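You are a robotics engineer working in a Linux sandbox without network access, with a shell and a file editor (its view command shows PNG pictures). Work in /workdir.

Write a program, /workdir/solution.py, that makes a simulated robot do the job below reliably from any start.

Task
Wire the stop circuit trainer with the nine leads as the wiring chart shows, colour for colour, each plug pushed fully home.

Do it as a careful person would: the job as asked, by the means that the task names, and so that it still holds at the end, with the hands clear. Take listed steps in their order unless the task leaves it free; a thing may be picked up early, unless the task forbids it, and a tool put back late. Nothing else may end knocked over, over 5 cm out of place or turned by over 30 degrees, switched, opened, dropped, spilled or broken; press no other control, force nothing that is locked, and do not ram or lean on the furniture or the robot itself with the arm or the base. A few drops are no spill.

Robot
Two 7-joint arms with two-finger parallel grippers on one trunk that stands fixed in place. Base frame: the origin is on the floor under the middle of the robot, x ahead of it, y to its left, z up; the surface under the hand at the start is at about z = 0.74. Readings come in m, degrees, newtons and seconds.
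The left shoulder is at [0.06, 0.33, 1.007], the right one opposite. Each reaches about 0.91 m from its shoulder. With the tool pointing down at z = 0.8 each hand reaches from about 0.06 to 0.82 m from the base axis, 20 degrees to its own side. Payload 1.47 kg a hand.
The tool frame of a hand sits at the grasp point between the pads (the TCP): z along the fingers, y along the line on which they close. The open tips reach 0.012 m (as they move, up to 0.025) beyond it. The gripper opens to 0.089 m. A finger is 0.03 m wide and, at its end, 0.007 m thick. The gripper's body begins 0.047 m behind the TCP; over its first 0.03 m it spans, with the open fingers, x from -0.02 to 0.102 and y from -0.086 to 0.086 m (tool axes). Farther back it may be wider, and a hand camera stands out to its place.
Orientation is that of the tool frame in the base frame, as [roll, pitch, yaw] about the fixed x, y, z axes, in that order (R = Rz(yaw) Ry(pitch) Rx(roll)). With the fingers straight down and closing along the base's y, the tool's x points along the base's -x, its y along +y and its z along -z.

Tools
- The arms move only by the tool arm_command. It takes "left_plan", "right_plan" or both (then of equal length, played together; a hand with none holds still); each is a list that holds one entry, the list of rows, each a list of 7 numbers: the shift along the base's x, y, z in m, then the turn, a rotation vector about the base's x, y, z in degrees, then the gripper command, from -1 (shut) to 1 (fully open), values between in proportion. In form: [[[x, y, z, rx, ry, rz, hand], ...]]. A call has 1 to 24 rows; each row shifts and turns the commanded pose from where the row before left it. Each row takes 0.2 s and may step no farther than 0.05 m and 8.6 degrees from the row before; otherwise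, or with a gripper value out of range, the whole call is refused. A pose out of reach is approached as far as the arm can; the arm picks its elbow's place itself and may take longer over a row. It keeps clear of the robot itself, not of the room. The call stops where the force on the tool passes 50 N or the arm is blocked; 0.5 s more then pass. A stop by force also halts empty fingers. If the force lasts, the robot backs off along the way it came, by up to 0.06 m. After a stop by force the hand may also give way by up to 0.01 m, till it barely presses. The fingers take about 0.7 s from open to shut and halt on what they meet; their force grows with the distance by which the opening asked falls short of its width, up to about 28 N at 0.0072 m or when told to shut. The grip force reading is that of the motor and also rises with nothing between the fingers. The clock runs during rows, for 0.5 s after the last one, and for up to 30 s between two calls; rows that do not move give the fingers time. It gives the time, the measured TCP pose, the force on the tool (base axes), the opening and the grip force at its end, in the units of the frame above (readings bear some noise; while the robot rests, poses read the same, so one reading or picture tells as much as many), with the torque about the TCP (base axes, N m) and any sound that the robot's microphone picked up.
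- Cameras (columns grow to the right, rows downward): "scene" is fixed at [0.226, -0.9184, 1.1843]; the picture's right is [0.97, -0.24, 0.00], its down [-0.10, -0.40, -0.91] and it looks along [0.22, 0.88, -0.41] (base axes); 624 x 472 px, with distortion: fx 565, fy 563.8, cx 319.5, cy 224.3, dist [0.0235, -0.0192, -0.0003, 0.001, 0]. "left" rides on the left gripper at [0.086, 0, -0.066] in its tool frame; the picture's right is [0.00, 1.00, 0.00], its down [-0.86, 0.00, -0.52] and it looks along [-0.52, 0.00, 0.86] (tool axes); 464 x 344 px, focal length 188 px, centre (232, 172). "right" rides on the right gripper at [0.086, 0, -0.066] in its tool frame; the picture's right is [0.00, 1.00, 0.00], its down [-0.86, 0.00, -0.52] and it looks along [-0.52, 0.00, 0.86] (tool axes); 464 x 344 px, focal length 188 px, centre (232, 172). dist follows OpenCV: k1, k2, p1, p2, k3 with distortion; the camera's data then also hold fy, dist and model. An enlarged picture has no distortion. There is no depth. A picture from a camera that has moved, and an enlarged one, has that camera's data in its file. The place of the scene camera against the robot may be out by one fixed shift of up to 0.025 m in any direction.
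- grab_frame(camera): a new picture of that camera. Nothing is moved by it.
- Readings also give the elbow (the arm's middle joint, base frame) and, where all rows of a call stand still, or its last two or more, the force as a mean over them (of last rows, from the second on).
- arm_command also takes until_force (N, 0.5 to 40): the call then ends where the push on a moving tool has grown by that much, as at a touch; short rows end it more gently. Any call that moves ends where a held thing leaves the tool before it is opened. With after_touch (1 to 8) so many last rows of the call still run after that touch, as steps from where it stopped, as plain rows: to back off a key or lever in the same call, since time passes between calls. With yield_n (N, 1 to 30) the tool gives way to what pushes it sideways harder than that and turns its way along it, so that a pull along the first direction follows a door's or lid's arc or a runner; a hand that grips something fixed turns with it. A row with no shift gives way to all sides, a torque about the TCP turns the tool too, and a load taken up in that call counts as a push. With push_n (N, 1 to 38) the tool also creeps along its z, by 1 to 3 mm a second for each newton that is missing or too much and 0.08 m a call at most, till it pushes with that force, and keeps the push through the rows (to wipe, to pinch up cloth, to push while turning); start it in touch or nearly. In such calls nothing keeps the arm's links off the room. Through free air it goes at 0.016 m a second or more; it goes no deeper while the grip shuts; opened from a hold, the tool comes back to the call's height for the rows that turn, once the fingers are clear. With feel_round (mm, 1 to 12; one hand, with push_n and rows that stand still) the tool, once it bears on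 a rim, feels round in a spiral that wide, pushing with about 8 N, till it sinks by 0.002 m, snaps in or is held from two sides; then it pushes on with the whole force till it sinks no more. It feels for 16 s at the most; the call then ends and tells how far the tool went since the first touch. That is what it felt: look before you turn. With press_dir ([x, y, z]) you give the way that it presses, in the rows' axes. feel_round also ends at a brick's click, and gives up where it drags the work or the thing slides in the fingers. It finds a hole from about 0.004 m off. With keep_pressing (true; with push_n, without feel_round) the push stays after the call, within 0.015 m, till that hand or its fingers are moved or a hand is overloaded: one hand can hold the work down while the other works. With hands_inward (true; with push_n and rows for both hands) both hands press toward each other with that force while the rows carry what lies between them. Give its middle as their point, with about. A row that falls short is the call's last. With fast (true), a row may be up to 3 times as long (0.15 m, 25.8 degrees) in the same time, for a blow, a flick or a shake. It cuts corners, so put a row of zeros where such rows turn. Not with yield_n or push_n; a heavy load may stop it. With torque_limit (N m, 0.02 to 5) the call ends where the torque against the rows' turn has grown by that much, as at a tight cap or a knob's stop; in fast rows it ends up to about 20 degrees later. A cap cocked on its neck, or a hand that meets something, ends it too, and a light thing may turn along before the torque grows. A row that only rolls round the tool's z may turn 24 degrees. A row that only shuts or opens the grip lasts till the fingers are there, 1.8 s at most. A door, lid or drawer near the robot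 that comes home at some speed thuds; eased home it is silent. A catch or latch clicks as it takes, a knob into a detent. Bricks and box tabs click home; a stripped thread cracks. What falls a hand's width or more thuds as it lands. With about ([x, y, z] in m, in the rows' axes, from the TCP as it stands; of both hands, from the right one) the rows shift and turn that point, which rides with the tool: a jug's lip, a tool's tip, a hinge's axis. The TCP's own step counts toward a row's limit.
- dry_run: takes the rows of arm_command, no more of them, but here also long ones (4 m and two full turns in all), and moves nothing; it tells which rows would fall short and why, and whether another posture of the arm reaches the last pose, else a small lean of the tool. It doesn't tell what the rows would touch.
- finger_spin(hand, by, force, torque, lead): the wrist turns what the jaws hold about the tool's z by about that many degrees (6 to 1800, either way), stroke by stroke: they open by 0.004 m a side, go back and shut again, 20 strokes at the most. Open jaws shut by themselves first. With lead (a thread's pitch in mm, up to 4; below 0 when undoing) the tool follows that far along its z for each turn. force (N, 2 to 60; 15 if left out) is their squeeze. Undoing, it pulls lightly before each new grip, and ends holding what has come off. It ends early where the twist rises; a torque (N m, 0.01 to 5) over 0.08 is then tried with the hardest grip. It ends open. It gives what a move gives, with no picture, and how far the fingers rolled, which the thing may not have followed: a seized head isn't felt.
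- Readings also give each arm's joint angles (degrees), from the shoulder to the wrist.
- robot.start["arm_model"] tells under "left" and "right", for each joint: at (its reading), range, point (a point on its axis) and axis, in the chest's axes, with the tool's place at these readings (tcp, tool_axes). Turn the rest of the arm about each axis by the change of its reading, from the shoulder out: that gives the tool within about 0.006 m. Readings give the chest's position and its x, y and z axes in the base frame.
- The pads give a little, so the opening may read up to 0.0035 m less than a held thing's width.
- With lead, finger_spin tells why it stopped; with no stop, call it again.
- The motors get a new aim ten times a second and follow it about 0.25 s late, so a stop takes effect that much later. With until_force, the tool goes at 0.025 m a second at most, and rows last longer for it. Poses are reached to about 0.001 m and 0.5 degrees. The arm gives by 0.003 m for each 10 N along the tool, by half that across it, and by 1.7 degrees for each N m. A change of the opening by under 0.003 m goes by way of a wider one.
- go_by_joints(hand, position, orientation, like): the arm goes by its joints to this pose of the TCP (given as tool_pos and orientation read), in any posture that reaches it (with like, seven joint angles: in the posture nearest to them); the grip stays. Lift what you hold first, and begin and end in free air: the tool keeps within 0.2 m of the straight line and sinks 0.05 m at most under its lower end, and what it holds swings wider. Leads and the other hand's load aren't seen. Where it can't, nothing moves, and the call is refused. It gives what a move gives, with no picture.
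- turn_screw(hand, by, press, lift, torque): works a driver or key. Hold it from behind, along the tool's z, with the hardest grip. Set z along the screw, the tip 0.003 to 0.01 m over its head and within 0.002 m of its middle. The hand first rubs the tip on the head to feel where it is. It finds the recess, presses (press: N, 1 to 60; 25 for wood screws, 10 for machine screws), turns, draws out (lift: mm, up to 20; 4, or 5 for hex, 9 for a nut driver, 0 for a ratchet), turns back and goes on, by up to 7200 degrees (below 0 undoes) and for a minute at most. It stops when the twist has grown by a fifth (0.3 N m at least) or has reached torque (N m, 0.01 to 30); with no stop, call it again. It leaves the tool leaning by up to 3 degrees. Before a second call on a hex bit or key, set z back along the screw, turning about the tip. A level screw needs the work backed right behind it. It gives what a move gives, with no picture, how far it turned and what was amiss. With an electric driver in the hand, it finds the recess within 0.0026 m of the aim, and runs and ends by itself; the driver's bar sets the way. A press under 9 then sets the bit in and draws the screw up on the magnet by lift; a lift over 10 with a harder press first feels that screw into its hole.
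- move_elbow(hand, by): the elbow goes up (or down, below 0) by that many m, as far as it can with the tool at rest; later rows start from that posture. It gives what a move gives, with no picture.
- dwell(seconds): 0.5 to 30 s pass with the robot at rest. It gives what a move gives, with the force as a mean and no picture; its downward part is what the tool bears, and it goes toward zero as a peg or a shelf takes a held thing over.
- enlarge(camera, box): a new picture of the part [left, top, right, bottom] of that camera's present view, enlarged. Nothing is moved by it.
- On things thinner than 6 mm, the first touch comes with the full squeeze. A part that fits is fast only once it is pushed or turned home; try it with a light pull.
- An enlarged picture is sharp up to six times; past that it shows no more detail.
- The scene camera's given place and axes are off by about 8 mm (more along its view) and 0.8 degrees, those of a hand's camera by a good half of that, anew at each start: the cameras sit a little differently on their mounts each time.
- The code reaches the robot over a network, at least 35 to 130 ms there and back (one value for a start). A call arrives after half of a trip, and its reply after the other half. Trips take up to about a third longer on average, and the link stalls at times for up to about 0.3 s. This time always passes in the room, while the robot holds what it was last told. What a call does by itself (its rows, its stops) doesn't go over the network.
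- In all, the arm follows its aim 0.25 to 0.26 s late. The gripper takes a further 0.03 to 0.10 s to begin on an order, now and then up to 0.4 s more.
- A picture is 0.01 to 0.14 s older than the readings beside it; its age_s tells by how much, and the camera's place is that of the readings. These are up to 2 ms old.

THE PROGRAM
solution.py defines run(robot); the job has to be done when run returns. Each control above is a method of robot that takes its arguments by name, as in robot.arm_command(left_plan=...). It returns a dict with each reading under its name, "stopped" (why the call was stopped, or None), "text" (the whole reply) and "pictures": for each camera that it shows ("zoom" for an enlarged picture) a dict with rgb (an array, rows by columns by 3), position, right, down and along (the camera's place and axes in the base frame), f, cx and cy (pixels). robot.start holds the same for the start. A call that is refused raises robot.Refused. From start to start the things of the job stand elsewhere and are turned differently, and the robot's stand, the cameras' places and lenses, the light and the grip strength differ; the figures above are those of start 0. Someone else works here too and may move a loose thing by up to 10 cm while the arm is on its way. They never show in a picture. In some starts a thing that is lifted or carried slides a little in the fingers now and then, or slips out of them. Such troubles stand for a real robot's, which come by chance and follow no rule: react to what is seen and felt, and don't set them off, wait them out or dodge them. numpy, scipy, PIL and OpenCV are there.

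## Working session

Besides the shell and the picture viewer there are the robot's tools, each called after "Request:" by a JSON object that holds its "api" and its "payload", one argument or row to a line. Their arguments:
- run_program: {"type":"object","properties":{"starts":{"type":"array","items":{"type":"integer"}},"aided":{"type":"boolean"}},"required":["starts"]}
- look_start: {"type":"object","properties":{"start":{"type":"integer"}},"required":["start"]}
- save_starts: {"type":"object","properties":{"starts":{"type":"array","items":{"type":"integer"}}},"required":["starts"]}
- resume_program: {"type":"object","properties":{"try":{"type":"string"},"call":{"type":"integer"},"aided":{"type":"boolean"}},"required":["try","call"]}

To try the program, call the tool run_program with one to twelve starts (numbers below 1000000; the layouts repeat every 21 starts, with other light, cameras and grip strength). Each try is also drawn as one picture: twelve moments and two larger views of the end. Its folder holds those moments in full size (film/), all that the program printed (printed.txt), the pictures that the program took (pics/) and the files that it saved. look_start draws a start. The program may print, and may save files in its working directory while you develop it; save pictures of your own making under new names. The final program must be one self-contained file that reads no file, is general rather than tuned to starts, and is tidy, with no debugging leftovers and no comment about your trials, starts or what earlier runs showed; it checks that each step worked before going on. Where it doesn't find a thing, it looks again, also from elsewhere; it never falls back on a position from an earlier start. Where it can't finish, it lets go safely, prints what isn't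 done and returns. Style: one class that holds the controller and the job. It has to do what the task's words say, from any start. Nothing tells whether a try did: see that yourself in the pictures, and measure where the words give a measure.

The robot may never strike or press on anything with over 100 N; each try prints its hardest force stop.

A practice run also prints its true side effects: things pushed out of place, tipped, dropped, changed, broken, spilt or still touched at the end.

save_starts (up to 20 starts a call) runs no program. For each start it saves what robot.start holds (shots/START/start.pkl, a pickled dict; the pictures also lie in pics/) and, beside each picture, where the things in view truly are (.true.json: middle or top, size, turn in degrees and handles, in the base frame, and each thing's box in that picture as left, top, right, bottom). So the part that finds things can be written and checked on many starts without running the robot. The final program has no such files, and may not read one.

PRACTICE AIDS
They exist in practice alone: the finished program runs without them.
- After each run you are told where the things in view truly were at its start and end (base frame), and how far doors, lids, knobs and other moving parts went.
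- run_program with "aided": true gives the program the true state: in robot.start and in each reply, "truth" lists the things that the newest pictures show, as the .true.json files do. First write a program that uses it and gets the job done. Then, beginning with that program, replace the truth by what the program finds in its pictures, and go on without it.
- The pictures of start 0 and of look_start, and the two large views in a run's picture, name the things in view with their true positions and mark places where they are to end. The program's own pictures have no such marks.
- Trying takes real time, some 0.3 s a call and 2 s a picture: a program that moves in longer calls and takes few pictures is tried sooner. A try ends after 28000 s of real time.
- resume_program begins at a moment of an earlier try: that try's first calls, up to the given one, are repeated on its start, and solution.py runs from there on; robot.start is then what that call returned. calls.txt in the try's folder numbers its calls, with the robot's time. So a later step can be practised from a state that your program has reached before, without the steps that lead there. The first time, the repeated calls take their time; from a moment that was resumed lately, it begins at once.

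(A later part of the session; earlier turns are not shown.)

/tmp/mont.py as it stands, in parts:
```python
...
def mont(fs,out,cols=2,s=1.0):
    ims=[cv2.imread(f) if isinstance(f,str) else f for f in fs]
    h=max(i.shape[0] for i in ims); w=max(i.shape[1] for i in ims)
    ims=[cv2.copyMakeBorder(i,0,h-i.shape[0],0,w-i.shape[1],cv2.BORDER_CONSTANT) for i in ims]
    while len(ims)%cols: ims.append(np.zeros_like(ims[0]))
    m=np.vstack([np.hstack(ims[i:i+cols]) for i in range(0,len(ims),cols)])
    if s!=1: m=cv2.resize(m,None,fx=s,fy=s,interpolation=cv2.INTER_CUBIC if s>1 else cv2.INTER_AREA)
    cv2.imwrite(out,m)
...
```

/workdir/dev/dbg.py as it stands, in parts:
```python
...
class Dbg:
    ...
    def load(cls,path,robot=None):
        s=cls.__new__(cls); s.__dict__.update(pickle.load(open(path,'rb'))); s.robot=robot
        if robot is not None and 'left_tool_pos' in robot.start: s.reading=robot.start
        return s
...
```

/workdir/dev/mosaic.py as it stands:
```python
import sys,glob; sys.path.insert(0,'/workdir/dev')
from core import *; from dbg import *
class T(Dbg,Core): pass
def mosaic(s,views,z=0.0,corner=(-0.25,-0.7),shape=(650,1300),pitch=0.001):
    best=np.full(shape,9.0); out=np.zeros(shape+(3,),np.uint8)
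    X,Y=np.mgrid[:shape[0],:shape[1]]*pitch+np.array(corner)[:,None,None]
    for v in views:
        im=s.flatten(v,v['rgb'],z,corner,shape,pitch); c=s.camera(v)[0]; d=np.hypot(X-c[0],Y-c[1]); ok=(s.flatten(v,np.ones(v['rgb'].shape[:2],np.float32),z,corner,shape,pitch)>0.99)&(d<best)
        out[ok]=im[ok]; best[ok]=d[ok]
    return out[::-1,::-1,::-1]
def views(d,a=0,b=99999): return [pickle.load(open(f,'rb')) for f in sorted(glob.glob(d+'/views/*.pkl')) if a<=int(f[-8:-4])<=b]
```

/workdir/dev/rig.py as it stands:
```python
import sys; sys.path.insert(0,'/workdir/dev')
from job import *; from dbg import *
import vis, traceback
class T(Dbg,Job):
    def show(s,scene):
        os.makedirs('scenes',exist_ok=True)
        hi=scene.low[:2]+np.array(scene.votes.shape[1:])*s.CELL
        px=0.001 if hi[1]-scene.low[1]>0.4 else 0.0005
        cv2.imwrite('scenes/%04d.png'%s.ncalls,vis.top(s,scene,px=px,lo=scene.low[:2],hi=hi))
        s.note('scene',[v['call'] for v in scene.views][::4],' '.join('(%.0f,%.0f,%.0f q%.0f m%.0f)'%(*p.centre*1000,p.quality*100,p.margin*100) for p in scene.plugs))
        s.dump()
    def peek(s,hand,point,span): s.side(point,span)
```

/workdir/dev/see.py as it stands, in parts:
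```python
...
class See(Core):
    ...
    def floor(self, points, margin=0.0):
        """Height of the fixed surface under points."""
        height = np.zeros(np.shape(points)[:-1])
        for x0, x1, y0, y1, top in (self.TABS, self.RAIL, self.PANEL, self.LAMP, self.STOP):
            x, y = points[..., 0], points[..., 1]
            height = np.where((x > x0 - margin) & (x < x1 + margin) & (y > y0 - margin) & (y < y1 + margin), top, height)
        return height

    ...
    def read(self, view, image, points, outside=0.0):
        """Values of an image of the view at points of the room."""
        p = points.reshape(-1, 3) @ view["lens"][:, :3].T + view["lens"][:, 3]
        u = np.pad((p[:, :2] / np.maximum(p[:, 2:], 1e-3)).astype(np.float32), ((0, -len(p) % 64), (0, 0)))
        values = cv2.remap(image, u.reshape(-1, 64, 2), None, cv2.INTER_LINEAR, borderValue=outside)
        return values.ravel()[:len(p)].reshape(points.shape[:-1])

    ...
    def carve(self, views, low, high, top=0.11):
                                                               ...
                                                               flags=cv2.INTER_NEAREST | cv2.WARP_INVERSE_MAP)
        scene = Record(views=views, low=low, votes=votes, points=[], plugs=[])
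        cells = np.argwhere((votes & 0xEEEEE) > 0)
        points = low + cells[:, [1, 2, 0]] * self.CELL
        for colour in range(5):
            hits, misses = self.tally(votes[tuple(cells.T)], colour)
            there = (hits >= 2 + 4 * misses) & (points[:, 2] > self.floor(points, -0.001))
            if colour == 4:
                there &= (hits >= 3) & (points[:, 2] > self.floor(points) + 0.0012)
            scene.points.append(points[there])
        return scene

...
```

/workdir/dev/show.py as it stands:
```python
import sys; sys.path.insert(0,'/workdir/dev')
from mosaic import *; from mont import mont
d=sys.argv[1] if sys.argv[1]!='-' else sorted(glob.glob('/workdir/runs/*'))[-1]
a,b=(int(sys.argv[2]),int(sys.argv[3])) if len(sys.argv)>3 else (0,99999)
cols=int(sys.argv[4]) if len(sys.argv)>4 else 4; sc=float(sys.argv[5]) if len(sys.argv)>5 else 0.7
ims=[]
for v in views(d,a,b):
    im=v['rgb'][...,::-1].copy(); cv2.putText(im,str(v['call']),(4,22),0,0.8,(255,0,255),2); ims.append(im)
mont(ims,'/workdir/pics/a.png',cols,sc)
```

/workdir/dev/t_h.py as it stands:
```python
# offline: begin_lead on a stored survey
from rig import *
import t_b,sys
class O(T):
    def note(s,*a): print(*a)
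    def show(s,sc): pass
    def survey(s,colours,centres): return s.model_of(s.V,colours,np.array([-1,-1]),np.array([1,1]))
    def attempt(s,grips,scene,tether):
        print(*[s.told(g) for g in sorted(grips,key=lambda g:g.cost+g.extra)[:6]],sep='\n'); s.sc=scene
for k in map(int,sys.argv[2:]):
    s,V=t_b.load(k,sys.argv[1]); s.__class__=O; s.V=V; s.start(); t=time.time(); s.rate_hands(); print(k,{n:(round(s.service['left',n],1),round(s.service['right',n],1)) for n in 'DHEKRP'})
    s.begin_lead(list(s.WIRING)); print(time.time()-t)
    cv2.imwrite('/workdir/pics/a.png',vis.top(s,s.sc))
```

View /workdir/pics/a.png

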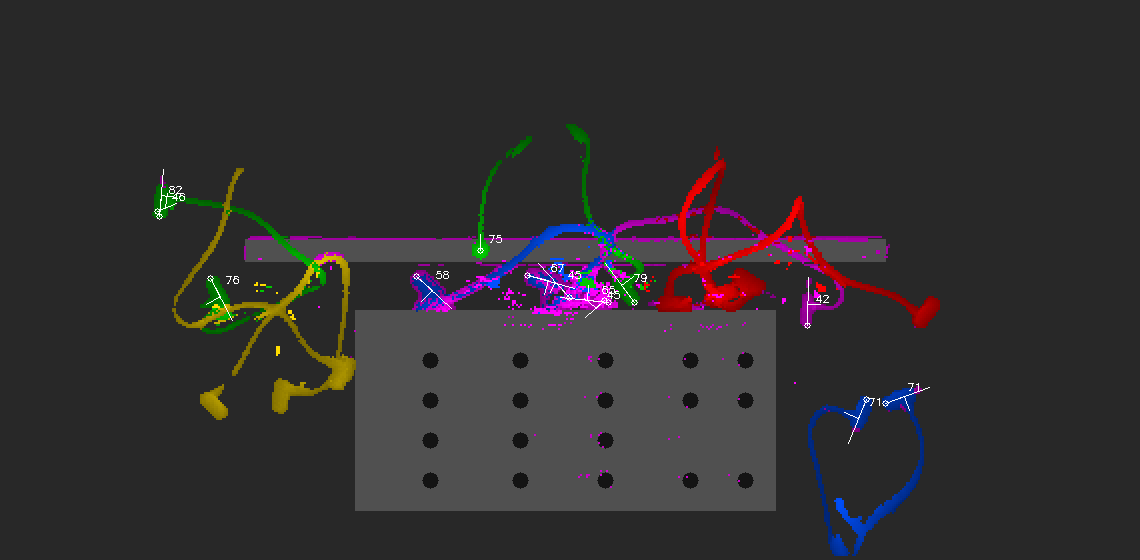

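```bash
cd /workdir/dev; python - <<'E'
p='see.py'; t=open(p).read()
t=t.replace("""                there &= (hits >= 3) & (points[:, 2] > self.floor(points) + 0.0012)
""","""                there &= (hits >= 3) & (points[:, 2] > self.floor(points, 0.002) + 0.0012)
                there[there] = cKDTree(np.vstack(scene.points + [[9, 9, 9]])).query(points[there], distance_upper_bound=0.0035)[0] > 1
""")
open(p,'w').write(t)
E
python -m cProfile -s tottime t_h.py 015 1 2>&1 | sed 's/np.float64//g' | head -42 | cut -c1-150
```

```text
1 {'D': ((0.0), (0.1)), 'H': ((0.0), (0.0)), 'E': ((0.0), (0.1)), 'K': ((0.5), (0.0)), 'R': ((0.0), (0.0)), 'P': ((0.0), (0.0))}
lead ('blue', 'R', 'N') [-0.053 -0.34   0.006] doubt 46 buried 0.0 None
lead ('blue', 'R', 'N') [ 0.081 -0.022  0.006] doubt 68 buried 3.0 None
lead ('blue', 'R', 'N') [0.074 0.093 0.006] doubt 74 buried 4.0 None
lead ('blue', 'R', 'N') [-0.038 -0.379  0.006] doubt 44 buried 0.0 None
lead ('black', 'P', 'OUT') [ 0.06  -0.073  0.007] doubt 51 buried 5.0 None
lead ('green', 'D', 'H') [0.069 0.303 0.005] doubt 16 buried 4.0 [0.159 0.36  0.005]
lead ('green', 'D', 'H') [ 0.071 -0.105  0.006] doubt 46 buried 1.0 None
lead ('green', 'D', 'H') [0.159 0.36  0.005] doubt 27 buried 3.2 None
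lead ('green', 'D', 'H') [0.11  0.04  0.039] doubt 14 buried 1.0 [ 0.071 -0.105  0.006]
<green plug D left [110  40  39] c1.3+5.0>
<blue cable37 R right [ -70 -398    4] c1.7+8.2>
<blue plug R right [ -38 -379    6] c7.7+2.2>
<blue plug R right [ -53 -340    6] c8.8+2.1>
<blue cable87 R right [ -95 -293    4] c3.9+8.1>
<green cable37 D left [147  39  28] c1.5+11.0>
21.003259897232056
         2961184 function calls (2942508 primitive calls) in 23.228 seconds

   Ordered by: internal time

   ncalls  tottime  percall  cumtime  percall filename:lineno(function)
        9    2.922    0.325    4.972    0.552 see.py:318(trace)
    42796    1.370    0.000    1.370    0.000 {method 'reduce' of 'numpy.ufunc' objects}
        1    1.279    1.279    4.012    4.012 see.py:137(carve)
      733    1.015    0.001    1.608    0.002 see.py:177(poll)
       12    0.864    0.072    0.878    0.073 see.py:41(backdrop)
    16475    0.730    0.000    1.550    0.000 _linalg.py:2623(norm)
       12    0.592    0.049    2.273    0.189 job.py:120(cable_grips)
     1122    0.584    0.001    0.671    0.001 core.py:108(forward)
     9064    0.545    0.000    2.134    0.000 see.py:119(read)
     1820    0.517    0.000    2.232    0.001 see.py:189(contour)
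     9142    0.490    0.000    1.391    0.000 numeric.py:1556(cross)
      660    0.480    0.001    0.480    0.001 {warpPerspective}
    10357    0.476    0.000    0.596    0.000 _index_tricks_impl.py:344(__getitem__)
        1    0.422    0.422    7.460    7.460 see.py:270(find_plugs)
    11304    0.404    0.000    0.404    0.000 {method 'round' of 'numpy.ndarray' objects}
     1344    0.398    0.000    0.413    0.000 see.py:22(floor)
    57108    0.376    0.000    0.539    0.000 numeric.py:1420(normalize_axis_tuple)
       12    0.334    0.028    1.895    0.158 see.py:58(study)
       74    0.307    0.004    4.650    0.063 see.py:203(fit_barrel)
     1426    0.286    0.000    0.286    0.000 {method 'argsort' of 'numpy.ndarray' objects}
```

Request:
{"api": "run_program", "payload": {
  "starts": [1,4,2,0]
}}

```text
start 1: the program ran to its end; ended at 725 s after 398 calls; force stops 0; side effects: none; picture: runs/024_start1/film.png
truly, at the start (base frame, m): yellow lead middle [0.659, 0.391, 0.746]; yellow plug middle [0.785, 0.367, 0.746], turned -55.0 degrees; yellow plug middle [0.577, 0.285, 0.746], turned 4.0 degrees; yellow lead middle [0.616, 0.322, 0.751]; yellow plug middle [0.545, 0.416, 0.746], turned 83.0 degrees; yellow plug middle [0.554, 0.339, 0.746], turned 82.0 degrees; green lead middle [0.672, 0.37, 0.752]; green plug middle [0.747, 0.459, 0.746], turned 80.0 degrees; green plug middle [0.639, 0.408, 0.745], turned -62.0 degrees; green lead middle [0.75, 0.067, 0.753]; green plug middle [0.694, 0.145, 0.768], turned -90.0 degrees; green plug middle [0.66, 0.003, 0.747], turned -52.0 degrees; black lead middle [0.695, -0.092, 0.758]; black plug middle [0.644, 0.04, 0.747], turned -5.0 degrees; black plug middle [0.638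, -0.186, 0.747], turned -93.0 degrees; blue lead middle [0.67, 0.096, 0.765]
truly, at the end (base frame, m): yellow lead middle [0.659, 0.391, 0.746]; yellow plug middle [0.785, 0.367, 0.746], turned -55.0 degrees; yellow plug middle [0.577, 0.284, 0.746], turned 5.0 degrees; yellow lead middle [0.616, 0.322, 0.751]; yellow plug middle [0.545, 0.415, 0.746], turned 136.0 degrees; yellow plug middle [0.554, 0.339, 0.746], turned 82.0 degrees; green lead middle [0.672, 0.37, 0.752]; green plug middle [0.747, 0.459, 0.746], turned 79.0 degrees; green plug middle [0.639, 0.408, 0.745], turned -62.0 degrees; green lead middle [0.479, 0.373, 0.753]; green plug middle [0.49, 0.38, 0.747], turned 154.0 degrees; green plug middle [0.563, 0.395, 0.754], turned 171.0 degrees; black lead middle [0.675, 0.056, 0.765]; black plug middle [0.655, 0.237, 0.752], turned -24.0 degrees; black plug middle [0.662, -0.12, 0.749], turned 20.0 degrees; blue lead middle [0.561, 0.31, 0.755]

start 4: the program ran to its end; ended at 577 s after 289 calls; force stops 0; side effects: none; picture: runs/024_start4/film.png
truly, at the start (base frame, m): yellow lead middle [0.528, 0.392, 0.746]; yellow plug middle [0.514, 0.467, 0.746], turned -99.0 degrees; yellow plug middle [0.568, 0.45, 0.746], turned 169.0 degrees; yellow lead middle [0.41, 0.293, 0.764]; yellow plug middle [0.455, 0.39, 0.746], turned -61.0 degrees; yellow plug middle [0.467, 0.217, 0.746], turned 8.0 degrees; green lead middle [0.519, 0.168, 0.758]; green plug middle [0.45, 0.177, 0.747], turned 2.0 degrees; green plug middle [0.439, 0.073, 0.764], turned -33.0 degrees; green lead middle [0.5, 0.17, 0.76]; green plug middle [0.478, 0.113, 0.768], turned -49.0 degrees; green plug middle [0.465, 0.266, 0.746], turned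 6.0 degrees; black lead middle [0.491, 0.263, 0.756]; black plug middle [0.393, 0.291, 0.746], turned 97.0 degrees; black plug middle [0.479, 0.328, 0.768], turned -77.0 degrees; blue lead middle [0.356, -0.258, 0.751]
truly, at the end (base frame, m): yellow lead middle [0.528, 0.392, 0.746]; yellow plug middle [0.514, 0.467, 0.746], turned -98.0 degrees; yellow plug middle [0.568, 0.45, 0.746], turned 168.0 degrees; yellow lead middle [0.409, 0.285, 0.761]; yellow plug middle [0.455, 0.389, 0.746], turned -51.0 degrees; yellow plug middle [0.466, 0.218, 0.746], turned 15.0 degrees; green lead middle [0.336, 0.276, 0.773]; green plug middle [0.476, 0.319, 0.769], turned 41.0 degrees; green plug middle [0.264, 0.277, 0.75], turned -104.0 degrees; green lead middle [0.289, 0.347, 0.759]; green plug middle [0.287, 0.399, 0.746], turned -73.0 degrees; green plug middle [0.275, 0.451, 0.748], turned 101.0 degrees; black lead middle [0.467, 0.242, 0.769]; black plug middle [0.518, 0.157, 0.748], turned -2.0 degrees; black plug middle [0.398, 0.25, 0.792], turned 26.0 degrees; blue lead middle [0.431, -0.319, 0.752]

start 2: the program ran to its end; ended at 474 s after 255 calls; force stops 0; side effects: none; picture: runs/024_start2/film.png
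truly, at the start (base frame, m): yellow lead middle [0.667, 0.289, 0.749]; yellow plug middle [0.589, 0.228, 0.746], turned -146.0 degrees; yellow plug middle [0.64, 0.205, 0.746], turned -85.0 degrees; yellow lead middle [0.529, 0.183, 0.758]; yellow plug middle [0.427, 0.195, 0.746], turned 160.0 degrees; yellow plug middle [0.453, 0.15, 0.746], turned -133.0 degrees; green lead middle [0.483, 0.066, 0.746]; green plug middle [0.503, -0.11, 0.745], turned -11.0 degrees; green plug middle [0.486, 0.233, 0.746], turned 10.0 degrees; green lead middle [0.581, 0.016, 0.754]; green plug middle [0.504, -0.016, 0.747], turned -156.0 degrees; green plug middle [0.544, -0.038, 0.768], turned -87.0 degrees; black lead middle [0.532, -0.208, 0.764]; black plug middle [0.545, -0.073, 0.768], turned -90.0 degrees; black plug middle [0.49, -0.347, 0.747], turned 145.0 degrees; blue lead middle [0.54, -0.149, 0.763]
truly, at the end (base frame, m): yellow lead middle [0.667, 0.289, 0.749]; yellow plug middle [0.589, 0.228, 0.746], turned -146.0 degrees; yellow plug middle [0.64, 0.205, 0.746], turned -85.0 degrees; yellow lead middle [0.492, 0.093, 0.758]; yellow plug middle [0.444, 0.186, 0.747], turned -74.0 degrees; yellow plug middle [0.451, 0.15, 0.746], turned 170.0 degrees; green lead middle [0.246, 0.278, 0.74]; green plug middle [0.315, 0.312, 0.75], turned -48.0 degrees; green plug middle [0.334, 0.268, 0.748], turned 121.0 degrees; green lead middle [0.297, 0.068, 0.777]; green plug middle [0.327, 0.154, 0.746], turned -142.0 degrees; green plug middle [0.306, 0.045, 0.789], turned 74.0 degrees; black lead middle [0.532, -0.208, 0.764]; black plug middle [0.545, -0.073, 0.768], turned -90.0 degrees; black plug middle [0.49, -0.347, 0.747], turned 145.0 degrees; blue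 lead middle [0.542, -0.121, 0.762]

start 0: the program ran to its end; ended at 410 s after 222 calls; force stops 0; side effects: none; picture: runs/024_start0/film.png
truly, at the start (base frame, m): yellow lead middle [0.526, 0.147, 0.759]; yellow plug middle [0.456, 0.194, 0.745], turned -60.0 degrees; yellow plug middle [0.504, 0.048, 0.747], turned -9.0 degrees; yellow lead middle [0.584, 0.123, 0.75]; yellow plug middle [0.538, 0.237, 0.746], turned 138.0 degrees; yellow plug middle [0.477, 0.103, 0.747], turned -43.0 degrees; green lead middle [0.628, 0.12, 0.75]; green plug middle [0.563, 0.2, 0.747], turned -86.0 degrees; green plug middle [0.606, 0.208, 0.746], turned -68.0 degrees; green lead middle [0.676, -0.105, 0.747]; green plug middle [0.62, -0.097, 0.746], turned -155.0 degrees; green plug middle [0.607, -0.132, 0.745], turned 82.0 degrees; black lead middle [0.514, 0.003, 0.757]; black plug middle [0.489, -0.074, 0.762], turned -136.0 degrees; black plug middle [0.484, 0.164, 0.746], turned -47.0 degrees; blue lead middle [0.543, -0.216, 0.761]
truly, at the end (base frame, m): yellow lead middle [0.526, 0.147, 0.759]; yellow plug middle [0.456, 0.194, 0.745], turned -60.0 degrees; yellow plug middle [0.504, 0.048, 0.747], turned -9.0 degrees; yellow lead middle [0.584, 0.123, 0.75]; yellow plug middle [0.538, 0.237, 0.746], turned 138.0 degrees; yellow plug middle [0.477, 0.103, 0.747], turned -43.0 degrees; green lead middle [0.628, 0.12, 0.75]; green plug middle [0.563, 0.2, 0.747], turned -85.0 degrees; green plug middle [0.606, 0.208, 0.746], turned -68.0 degrees; green lead middle [0.316, 0.117, 0.753]; green plug middle [0.338, 0.179, 0.746], turned -147.0 degrees; green plug middle [0.36, 0.137, 0.748], turned 175.0 degrees; black lead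 middle [0.512, 0.003, 0.757]; black plug middle [0.489, -0.074, 0.762], turned -136.0 degrees; black plug middle [0.485, 0.164, 0.746], turned -45.0 degrees; blue lead middle [0.543, -0.216, 0.761]
```

```bash
cd /workdir; cat > dev/log.sh <<'E'
#!/bin/bash
# log.sh RUN_DIR [from to] : compact log
grep -vE "the force on the tool changed|^\[.*\] (lead|calibrated|trainer|scene)" /workdir/runs/$1/log.txt | awk -v a=${2:-0} -v b=${3:-99999} '{n=substr($0,2,4)+0} /^\[/{on=(n>=a&&n<=b)} on' | sed -E 's/^\[ *([0-9]+) +([0-9]+)\.[0-9] +[0-9]+\]/\1/; s/  +/ /g; s/\[ /[/g; s/namespace//; s/array//g; s/np.float64//g; s/([0-9]\.[0-9]{4})[0-9]+/\1/g' | cut -c1-${4:-230}
E
chmod +x dev/log.sh; dev/log.sh 024_start1; python dev/show.py runs/024_start1 0 0 >/dev/null 2>&1; cat > dev/t_p.py <<'E'
# t_p.py RUN a b cols scale : scene-camera peeks
from vis import *
a=sys.argv; ims=[]
for v in views('/workdir/runs/'+a[1],int(a[2]),int(a[3])):
    if v['hand']=='scene':
        im=v['rgb'][...,::-1].copy(); cv2.putText(im,str(v['call']),(4,22),0,0.8,(255,0,255),2); ims.append(im)
mont(ims,'/workdir/pics/a.png',int(a[4]),float(a[5]))
E
cd dev; python t_p.py 024_start1 0 999 3 0.9
```

```text
35 ===== []
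60 choices <green plug D left [110 40 39] c0.7+5.5> <blue plug R right [-38 -379 7] c7.3+2.9> <blue cable37 R right [-69 -398 3] c2.3+8.9> <blue plug R right [-53 -340 5] c9.8+2.1> <blue cable87 R left [-97 -293 3] c3.8+8.1>
68 refined <green plug D left [110 40 39] c2.1+0.0>
74 descended [0.002 -0.001 -0.0003 -0.1069 -0. 0. ] [0.6001 0.5999 -0.1 ] False
75 closed 0.0123
77 hold [13.4 -0.4 12.4] angle [-24. -0.4] tip [-6.2 -0.8 56.2] 0.25 False
77 lift 0.0 [0.06 0.06 0.54 -16.44 55. 0. ]
81 spot [-0.11 0.36 0. ] True 0.0123
82 yaw 0
84 hold [5.5 -0.2 12. ] angle [-7.3 -1.6] tip [-0.6 -1.6 59.6] 0.51 False
86 touch [0.0001 -0.0004 0.0025] [-0.9999 0.6002 0.1 ]
86 hold [2.5 0. 14.2] angle [-4.5 -1.9] tip [-1.2 -1.6 62. ] 0.53 False
88 cmd left 24 [-0.1209 0.0939 0.1014 -148.5108 4.9 0. ] w 0.0123 F [-0.2 0.3 -0.2] ['left hand out of reach, approached as far as the arm can: row 17 (row 17: joint 7 at its end (1 is at the shoulder); short by 0.0 m and 3.0 degr
92 trimmed [-0.0006 -0.0001 0.0019]
93 entered [-0.0012 -0.0009 -0. ] [-0.4001 -0.2999 1.4 ]
94 cmd left 24 [-0.1179 0.0928 0.0994 -148.5108 4.9 0. ] w 0.0123 F [-0.3 -0.1 -0.4] ['left hand out of reach, approached as far as the arm can: row 3 (row 3: joint 7 at its end (1 is at the shoulder); short by 0.001 m and 8.0 deg
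98 trimmed [0.0006 0.0004 0.0015]
99 entered [0.0009 0.0001 -0.0009] [0.1001 0.3 1.6 ]
100 cmd left 24 [-0.117 0.0933 0.0992 -148.5108 5.2 -0.3 ] w 0.0123 F [0. 0.4 -0.6] ['left hand out of reach, approached as far as the arm can: row 3 (row 3: joint 7 at its end (1 is at the shoulder); short by 0.0 m and 8.0 degree
104 trimmed [0.0005 -0.0011 0.0023]
105 entered [0.0007 -0.0011 -0.0013] [0.4001 0.6999 1.5 ]
106 cmd left 24 [-0.1157 0.0919 0.1002 -149.0108 5.2 -0.2 ] w 0.0123 F [-0.3 0. -0.1] ['left hand out of reach, approached as far as the arm can: row 3 (row 3: joint 7 at its end (1 is at the shoulder); short by 0.001 m and 8.0 de
108 trimmed [-0.0002 0.0018 0.0025]
109 entered [-0. 0.0021 -0.0001] [-0.0998 1.2 0.7 ]
110 cmd left 24 [-0.1168 0.0945 0.0994 -148.5108 5.2 -0.3 ] w 0.0123 F [0.2 -0.3 -0.9] ['left hand out of reach, approached as far as the arm can: row 3 (row 3: joint 7 at its end (1 is at the shoulder); short by 0.001 m and 7.0 d
113 trimmed [-0.0011 0.0001 0.0025]
114 entered [-0.0005 0.0013 0.0002] [0.4001 0.3999 -0.1 ]
115 cmd left 24 [-0.1181 0.0937 0.0998 -148.5108 5.2 -0.2 ] w 0.0123 F [0.4 -0.1 0.5] ['left hand out of reach, approached as far as the arm can: row 3 (row 3: joint 7 at its end (1 is at the shoulder); short by 0.001 m and 8.0 de
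119 trimmed [0.0011 0.0004 0.0018]
120 entered [0.0019 0.0007 -0.0006] [0.5996 -1.9001 -0.3 ]
121 put down 0.0123
128 RESULT plug D False
128 ===== []
153 choices <green plug D left [-93 329 5] c3.2+0.4> <green plug D left [-84 282 5] c5.4+0.5> <blue plug R right [-53 -340 5] c7.4+2.3> <green cable117 D left [-84 317 24] c5.0+6.5> <blue cable87 R right [-93 -292 3] c3.7+8.3>
162 refined <green plug D left [-93 329 6] c0.3+0.0>
168 descended [-0.0005 -0.0001 0.0011 -0.0687 0.1 0. ] [0.5001 0.6999 0.6 ] False
169 closed 0.0124
171 hold [-0. -0.6 23.4] angle [-87.3 2.7] tip [-48. 1.7 23.3] 0.54 False
171 lift 0.0 [-0.09 0.31 0.54 11.71 30. 0. ]
175 spot [-0.05 0.35 0. ] True 0.0124
176 station 3 (place=([-0.15 , 0.145, 0. ]), yaw=180, cost=(5.5607))
179 pivoted True [-1.1002 -0.8998 -0.4 ] 0.012
183 yaw 0
185 hold [3.5 0.2 18.3] angle [-19.2 -0.6] tip [-12.2 -0.3 63.7] 0.45 False
187 touch [-0.0002 -0.001 0.0042] [0.2999 -0.7001 0.8 ]
187 hold [-0.2 -0.3 21.6] angle [-17.5 1.8] tip [-14.6 1.2 67.3] 0.5 False
189 cmd left 24 [-0.1239 0.0964 0.1045 -144.2108 18.1 0.2 ] w 0.012 F [0.7 1.3 0.1] ['left hand out of reach, approached as far as the arm can: row 11 (row 11: joint 7 at its end (1 is at the shoulder); short by 0.002 m and 8.0 de
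190 cmd left 3 [-0.1219 0.0945 0.104 -144.4108 18.1 -0.2 ] w 0.012 F [0.1 -0.2 -0.8] ['left hand out of reach, approached as far as the arm can: row 2 (row 2: joint 7 at its end (1 is at the shoulder); short by 0.004 m and 0.0 deg
192 cmd left 1 [-0.1179 0.0944 0.1064 -144.9108 18.3 -0.1 ] w 0.012 F [0.4 -0.2 -0.3] ['left hand out of reach, approached as far as the arm can: row 1 (row 1: joint 7 at its end (1 is at the shoulder); short by 0.006 m and 0.0 de
193 trimmed [-0.004 -0.0001 0.0021]
194 entered [-0.0034 0.0006 0.0003] [-0.2001 -0.3 0.3 ]
195 cmd left 24 [-0.1179 0.0936 0.107 -144.9108 18.3 -0.1 ] w 0.012 F [0.6 -0.2 -0.5] ['left hand out of reach, approached as far as the arm can: row 3 (row 3: joint 7 at its end (1 is at the shoulder); short by 0.0 m and 8.0 degr
199 trimmed [-0.0009 -0. 0.0015]
200 entered [-0.0008 0.0003 0.0001] [-0.1999 0.7 1.4 ]
201 cmd left 24 [-0.1123 0.0928 0.1072 -145.3108 18.6 -0.6 ] w 0.012 F [-0. -0.9 -1. ] ['left hand out of reach, approached as far as the arm can: row 3 (row 3: joint 7 at its end (1 is at the shoulder); short by 0.001 m and 8.0 d
205 trimmed [0.0015 -0. 0.0031]
206 entered [0.0011 -0.0009 -0.0003] [-0.2999 0.3001 2.3 ]
207 cmd left 24 [-0.1119 0.0928 0.1057 -145.3108 18.6 -0.6 ] w 0.012 F [0.1 0.4 -0.3] ['left hand out of reach, approached as far as the arm can: row 3 (row 3: joint 7 at its end (1 is at the shoulder); short by 0.001 m and 8.0 de
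210 trimmed [-0.0017 0.0008 0.0013]
211 entered [-0.0023 0.0008 0.0003] [-0.3 0.2001 1.2 ]
212 cmd left 24 [-0.1151 0.0942 0.1071 -144.9108 18.4 -0.4 ] w 0.012 F [0.5 0.1 0.4] ['left hand out of reach, approached as far as the arm can: row 3 (row 3: joint 7 at its end (1 is at the shoulder); short by 0.001 m and 7.0 deg
215 trimmed [-0.0015 -0.0006 0.0019]
216 entered [-0.0015 -0.001 0. ] [0.3002 1.2999 2.6 ]
217 cmd left 24 [-0.1141 0.0919 0.1068 -145.4108 18.5 -0.4 ] w 0.012 F [0.5 0.9 0.6] ['left hand out of reach, approached as far as the arm can: row 3 (row 3: joint 7 at its end (1 is at the shoulder); short by 0.001 m and 8.0 deg
221 trimmed [0.0009 0.0017 0.0018]
222 entered [0.0001 0.0014 -0.0061] [0.2 -0.2 -0.1]
223 cmd left 14 {'until_force': 8} [-0.1128 0.0943 0.0971 -145.4108 18.5 -0.4 ] w 0.012 F [0.2 -0.8 -0.3] ['left hand out of reach, approached as far as the arm can: row 1 (row 1: joint 7 at its end (1 is at the shoulder); short b
223 pushed [0.0001 0.0014 -0.0061] [0.1998 -0.8 -0.3 ]
224 put down 0.012
232 RESULT plug D False
232 ===== []
257 choices <green plug D left [-102 261 6] c4.3+0.7> <green plug D left [-64 376 4] c6.5+0.5> <blue plug R right [-38 -379 5] c5.5+1.8> <blue plug R right [-53 -340 5] c6.3+2.6> <blue cable37 R right [-70 -398 4] c1.7+7.8>
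266 refined <green plug D left [-102 263 6] c0.3+0.0>
272 descended [-0.0003 0.0003 0.0002 0.0437 -0. 0. ] [0.1 -0.2 -0.6] False
273 closed 0.0121
275 hold [-0.5 -0.5 22.5] angle [-88.9 1. ] tip [-48.5 0.4 23. ] 0.67 False
275 lift 0.0 [-0.1 0.28 0.54 7.28 30. 0. ]
279 spot [0. 0.33 0. ] True 0.0121
280 station 0 (place=([-0.09 , 0.165, 0. ]), yaw=90, cost=(1.7558))
283 pivoted True [0.1002 1.2 0.2 ] 0.012
286 yaw 0
288 hold [15.5 -0.5 6.3] angle [-33.8 1.4] tip [-11.1 0.7 46.1] 0.39 True
289 put down 0.012
296 RESULT plug D False
296 ===== []
321 choices <green plug D left [-83 280 4] c6.1+1.4> <blue plug R right [-38 -379 5] c6.6+2.4> <blue cable37 R right [-70 -398 4] c1.9+8.4> <blue plug R right [-53 -340 5] c8.1+2.4> <green cable37 D left [-119 292 2] c3.3+7.4>
330 refined <green plug D left [-82 281 6] c13.1+0.0>
339 refined <blue plug R right [-38 -378 6] c9.3+0.0>
343 descended [0.0005 0. 0.0087 0.2695 -0.1 -0.2 ] [-0.0001 -0.4 0.5 ] True
346 RESULT plug R False
346 ===== []
371 choices <blue cable37 R right [-71 -398 4] c2.4+8.5> <blue cable87 R left [-95 -293 4] c3.8+7.8> <blue plug R right [-54 -341 5] c9.9+1.8> <blue plug R right [-38 -379 5] c13.2+2.5> <green cable37 D left [160 322 5] c2.0+25.0>
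380 refined <blue cable37 R right [-71 -398 3] c1.7+0.0>
385 descended [0.0001 -0. -0.0001 0.0171 0.1 0. ] [-0.4001 -0.3999 0.3 ] False
386 closed 0.0026
387 lift 0.0 [-0.07 -0.4 0.54 4.62 30. 0. ]
390 lay out True [-0.07 -0.49 0. ] [0.02 -0.33 0. ] 0.0026
397 RESULT cable R True
```

View /workdir/pics/a.png

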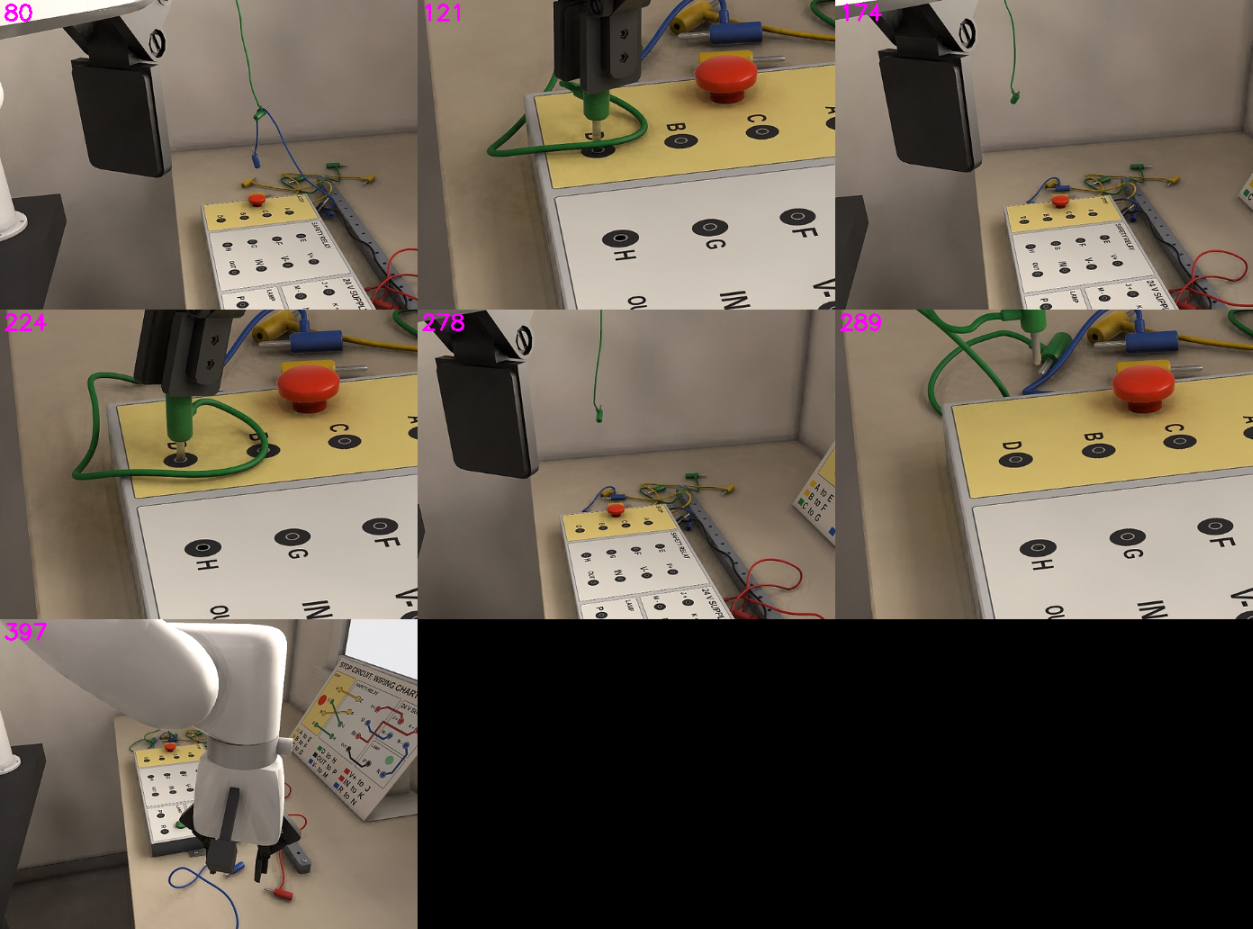

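```bash
cd /workdir; for k in 4 2 0; do echo "## $k"; dev/log.sh 024_start$k 0 999 150 | grep -vE "cmd |trimmed|=====|choices|closed|lift "; done
```

```text
## 4
65 refined <green plug D left [95 5 38] c5.9+0.0>
68 RESULT plug D False
101 refined <green plug D right [55 -37 34] c0.9+0.0>
107 descended [-0.0006 0.0008 0.0003 -0.0749 -0.1 0.1 ] [-0.5 0.1999 0.3 ] False
110 hold [12.6 0.6 13.5] angle [-25.7 -1.3] tip [-8.2 -0.5 56.7] 0.38 False
114 spot [-0.08 0.25 0. ] True 0.0124
115 station 0 (place=([-0.13 , 0.165, 0. ]), yaw=90, cost=(1.0547))
118 pivoted True [0.1997 1.1 0. ] 0.0124
120 no swing [-0.1305 0.1662 0.1581 90. -0. 0. ] [-76. -44. 133. 78. 32. 72. -35.]
120 yaw None
121 put down 0.0124
122 no swing [-0.1305 0.1662 0.1583 90. -0. 0. ] [-76. -44. 133. 78. 32. 72. -35.]
127 RESULT plug D False
160 refined <green plug D left [159 66 6] c1.5+0.0>
165 descended [-0.0003 0.0002 0. 0.0733 -0. 0.2 ] [0.7 0.0002 0.2 ] False
168 hold [0.8 0.4 22.7] angle [-89.7 -0.2] tip [-47.2 0.3 22.4] 0.67 True
172 spot [-0.07 0.33 0. ] True 0.0123
172 no swing [-0.0702 0.3298 0.4 22.8147 30.015 -0.03 ] [55. -81. -20. 139. -50. 103. 52.]
172 station None False
172 put down 0.0123
173 no swing [-0.0702 0.3299 0.4 22.8146 30.0277 -0.0555] [55. -81. -20. 139. -50. 103. 52.]
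176 RESULT plug D False
209 refined <blue cable27 R right [57 -446 33] c9.2+0.0>
217 refined <blue cable67 R right [-18 -281 12] c3.4+0.0>
223 descended [0.0001 -0.0003 0.0002 0.0122 -0. -0.2 ] [-0.4001 0.3999 -0.7 ] False
228 lay out True [-0.06 -0.49 0. ] [0.18 -0.49 0. ] 0.0023
236 RESULT cable R True
270 refined <blue cable47 R right [-17 -469 3] c2.3+0.0>
276 descended [0.0002 0.0008 -0.0001 0.159 -0.2 0.1 ] [-0.1999 -0.5 -0.2 ] False
281 lay out True [-0.07 -0.34 0. ] [0.04 -0.55 0. ] 0.0029
288 RESULT cable R True
## 2
65 refined <green plug D left [110 6 39] c12.5+0.0>
73 refined <green cable27 D left [137 8 31] c1.2+0.0>
79 descended [-0.0007 -0.0003 0.0002 -0.0913 -0.1 0. ] [-0.5001 -0.4999 0.5 ] False
80 not taken 0.006 [-0.3994 2.1001 0.8 ] None
83 RESULT cable D False
117 refined <green cable47 D left [155 12 26] c1.6+0.0>
123 descended [0. 0.0008 0.0005 -0.1282 -0.1 0. ] [-0.0999 0.2 0.9 ] False
128 lay out True [-0.07 0.32 0. ] [0.16 0.39 0. ] 0.0021
135 RESULT cable D True
164 jump refused it found no way there; nothing moved
167 refined <green plug D right [-77 320 6] c1.5+0.0>
173 descended [0.0007 0.0003 -0.0011 0.0026 0. -0.1 ] [0.4001 0.3999 0.2 ] False
176 hold [-0.3 -0.2 21.4] angle [-89.6 -0.2] tip [-48.3 -0.4 21.8] 0.64 True
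180 spot [-0.11 0.22 0. ] True 0.0121
181 station 1 (place=([-0.11 , 0.165, 0. ]), yaw=90, cost=(1.0547))
184 pivoted True [-0.5993 2.5002 0.5 ] 0.0121
187 yaw 0
189 hold [-11.5 0.5 13.2] angle [0.1 -0.7] tip [-11.4 -0.1 61.2] 0.59 True
191 touch [0.0001 -0.0006 -0.0009] [0.0999 -0.2 0.7 ]
191 hold [-10.7 0.5 12.4] angle [-0.1 -0.7] tip [-10.8 -0.1 60.4] 0.59 True
196 entered [0. 0.0004 -0.0058] [1.1005 1.5997 2.3 ]
197 pushed [0.0011 -0.0045 -0.0106] [-1.8994 2.2005 8.9 ]
202 proud D -1
205 RESULT plug D False
209 jump refused it found no way there; nothing moved
220 refined <green plug D left [59 288 6] c0.4+0.0>
226 descended [-0. 0.0001 0.0007 -0.1687 -0. -0.3 ] [0.3999 -0.2001 0. ] False
229 hold [-0.5 0.4 22.6] angle [-84.7 -0.1] tip [-48.3 0.3 27.1] 0.64 True
233 spot [-0.07 0.32 0. ] True 0.0118
233 no swing [-0.0701 0.3201 0.3995 -10.3118 0. 0.015 ] [18. -31. -5. 117. -3. 94. 3.]
233 station None False
233 put down 0.0118
240 RESULT plug D False
246 jump refused it found no way there; nothing moved
250 jump refused it found no way there; nothing moved
251 jump refused it found no way there; nothing moved
254 refined <green cable197 D left [-101 195 49] c13.1+0.0>
255 refined None
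255 refined None
255 refined None
## 0
65 refined <green plug D left [168 -32 5] c0.9+0.0>
72 descended [0.0007 -0.0002 0.0002 0.1096 -0.2 0. ] [-0.0002 -0.4 0.2 ] False
75 hold [-4.7 0.3 22.3] angle [-85.9 -1.1] tip [-52.5 -0.6 25.6] 0.22 True
79 spot [-0.07 0.25 0. ] True 0.0123
80 station 0 (place=([-0.13 , 0.165, 0. ]), yaw=90, cost=(1.0547))
83 pivoted True [0.3011 1.9998 -0.5 ] 0.0117
86 yaw 0
88 hold [11.3 -0.7 5. ] angle [-28. 2.6] tip [-11.3 1.4 47.4] 0.22 False
89 put down 0.0117
96 RESULT plug D False
129 refined <blue plug R right [93 -389 6] c3.5+0.0>
135 descended [0.0001 0.0006 -0.0002 -0.1559 -0.2 -0.1 ] [-0.4999 0.1003 -0.2 ] False
138 hold [-1.3 0.3 22.3] angle [-88.1 -1.3] tip [-49.3 -0.7 21.1] 0.46 True
142 spot [-0.07 -0.45 0. ] True 0.0126
143 station 3 (place=([-0.15 , -0.235, 0. ]), yaw=180, cost=(9.4150))
146 pivoted True [-4.8004 -0.6973 -0.9 ] 0.012
150 yaw 0
152 hold [-6.3 -0.2 9.5] angle [-10.5 1.9] tip [-15.1 1.4 56.6] 0.46 False
154 touch [-0.0008 -0.0014 0.0024] [-0.1001 -0.1999 0.5 ]
154 hold [-10.8 -0.5 11.5] angle [-2.7 1. ] tip [-13.1 0.4 59.4] 0.51 True
158 entered [0.0002 0.0003 -0.0062] [0.6 -0.0003 0.1 ]
159 pushed [0.0001 -0.0003 -0.013 ] [0.6003 0.4997 -0.5 ]
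165 pressed [0.0017 -0.0007 -0.0006 0.1637 -0.2 -0.4 ] [-4.7003 -0.4974 14.4 ]
168 proud R -0.0004
171 RESULT plug R True
179 partner 41.3645 None [-0.07 -0.45 0. ]
187 refined <blue cable188 N right [-53 -337 20] c13.2+0.0>
193 descended [-0.0003 -0.0001 -0.0005 -360.1385 -0. 0. ] [-0.3003 -0.4998 -0.5 ] False
196 lay out True [-0.07 -0.48 0. ] [-0.12 -0.225 0. ] 0.0024
205 RESULT cable N True
213 partner 69.1444 None [-0.07 -0.48 0. ]
221 partner 68.2691 None [-0.07 -0.48 0. ]
```

```bash
cd /workdir/dev; cat > t_g.py <<'E'
from vis import *
ims=[]
for a in sys.argv[3:]:
    r,cs=a.split(':')
    for c in map(int,cs.split(',')):
        v=pickle.load(open('/workdir/runs/%s/views/%04d.pkl'%(r,c),'rb')); im=v['rgb'][...,::-1].copy()
        if sys.argv[2][-1]=='c': im=im[:,120:344]
        im=np.ascontiguousarray((255*(im/255.)**0.7).astype(np.uint8)); cv2.putText(im,str(c),(4,22),0,0.8,(255,0,255),2); ims.append(im)
mont(ims,'/workdir/pics/a.png',int(sys.argv[1]),float(sys.argv[2].rstrip('c')))
E
python t_g.py 5 1.2c 024_start1:77,84,185,288 024_start4:110 024_start2:189 024_start0:75,88,152 023_start2:72 2>&1 | tail -1 || true; ls ../runs/023_start2/views | tr '\n' ' ' | cut -c200-400
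```

```text
FileNotFoundError: [Errno 2] No such file or directory: '/workdir/runs/023_start2/views/0072.pkl'
048.pkl 0056.pkl 0067.pkl 0068.pkl 0078.pkl 0080.pkl 0082.pkl 0084.pkl 0092.pkl 0101.pkl 0103.pkl 0105.pkl 0107.pkl 0116.pkl 0125.pkl 0127.pkl 0129.pkl 0131.pkl 0140.pkl 0148.pkl 0149.pkl 0159.pkl 0161
```

View /workdir/pics/a.png

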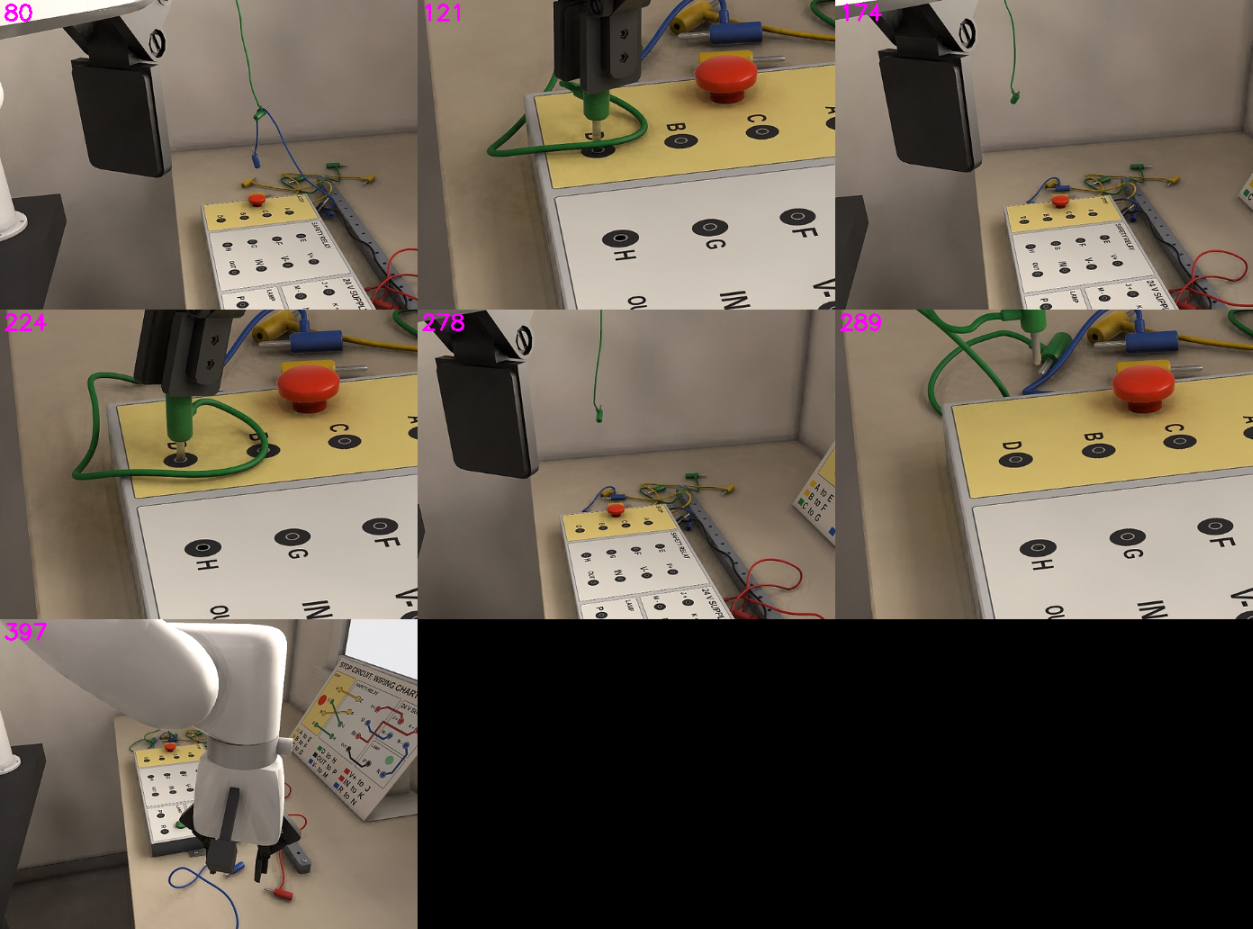

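```bash
cd /workdir/dev; rm -f ../pics/a.png; python t_g.py 5 1.2c 024_start1:77,84,185,288 024_start4:110 024_start2:189 024_start0:75,88,152 023_start2:68 2>&1 | tail -1
```

```text
(no output)
```

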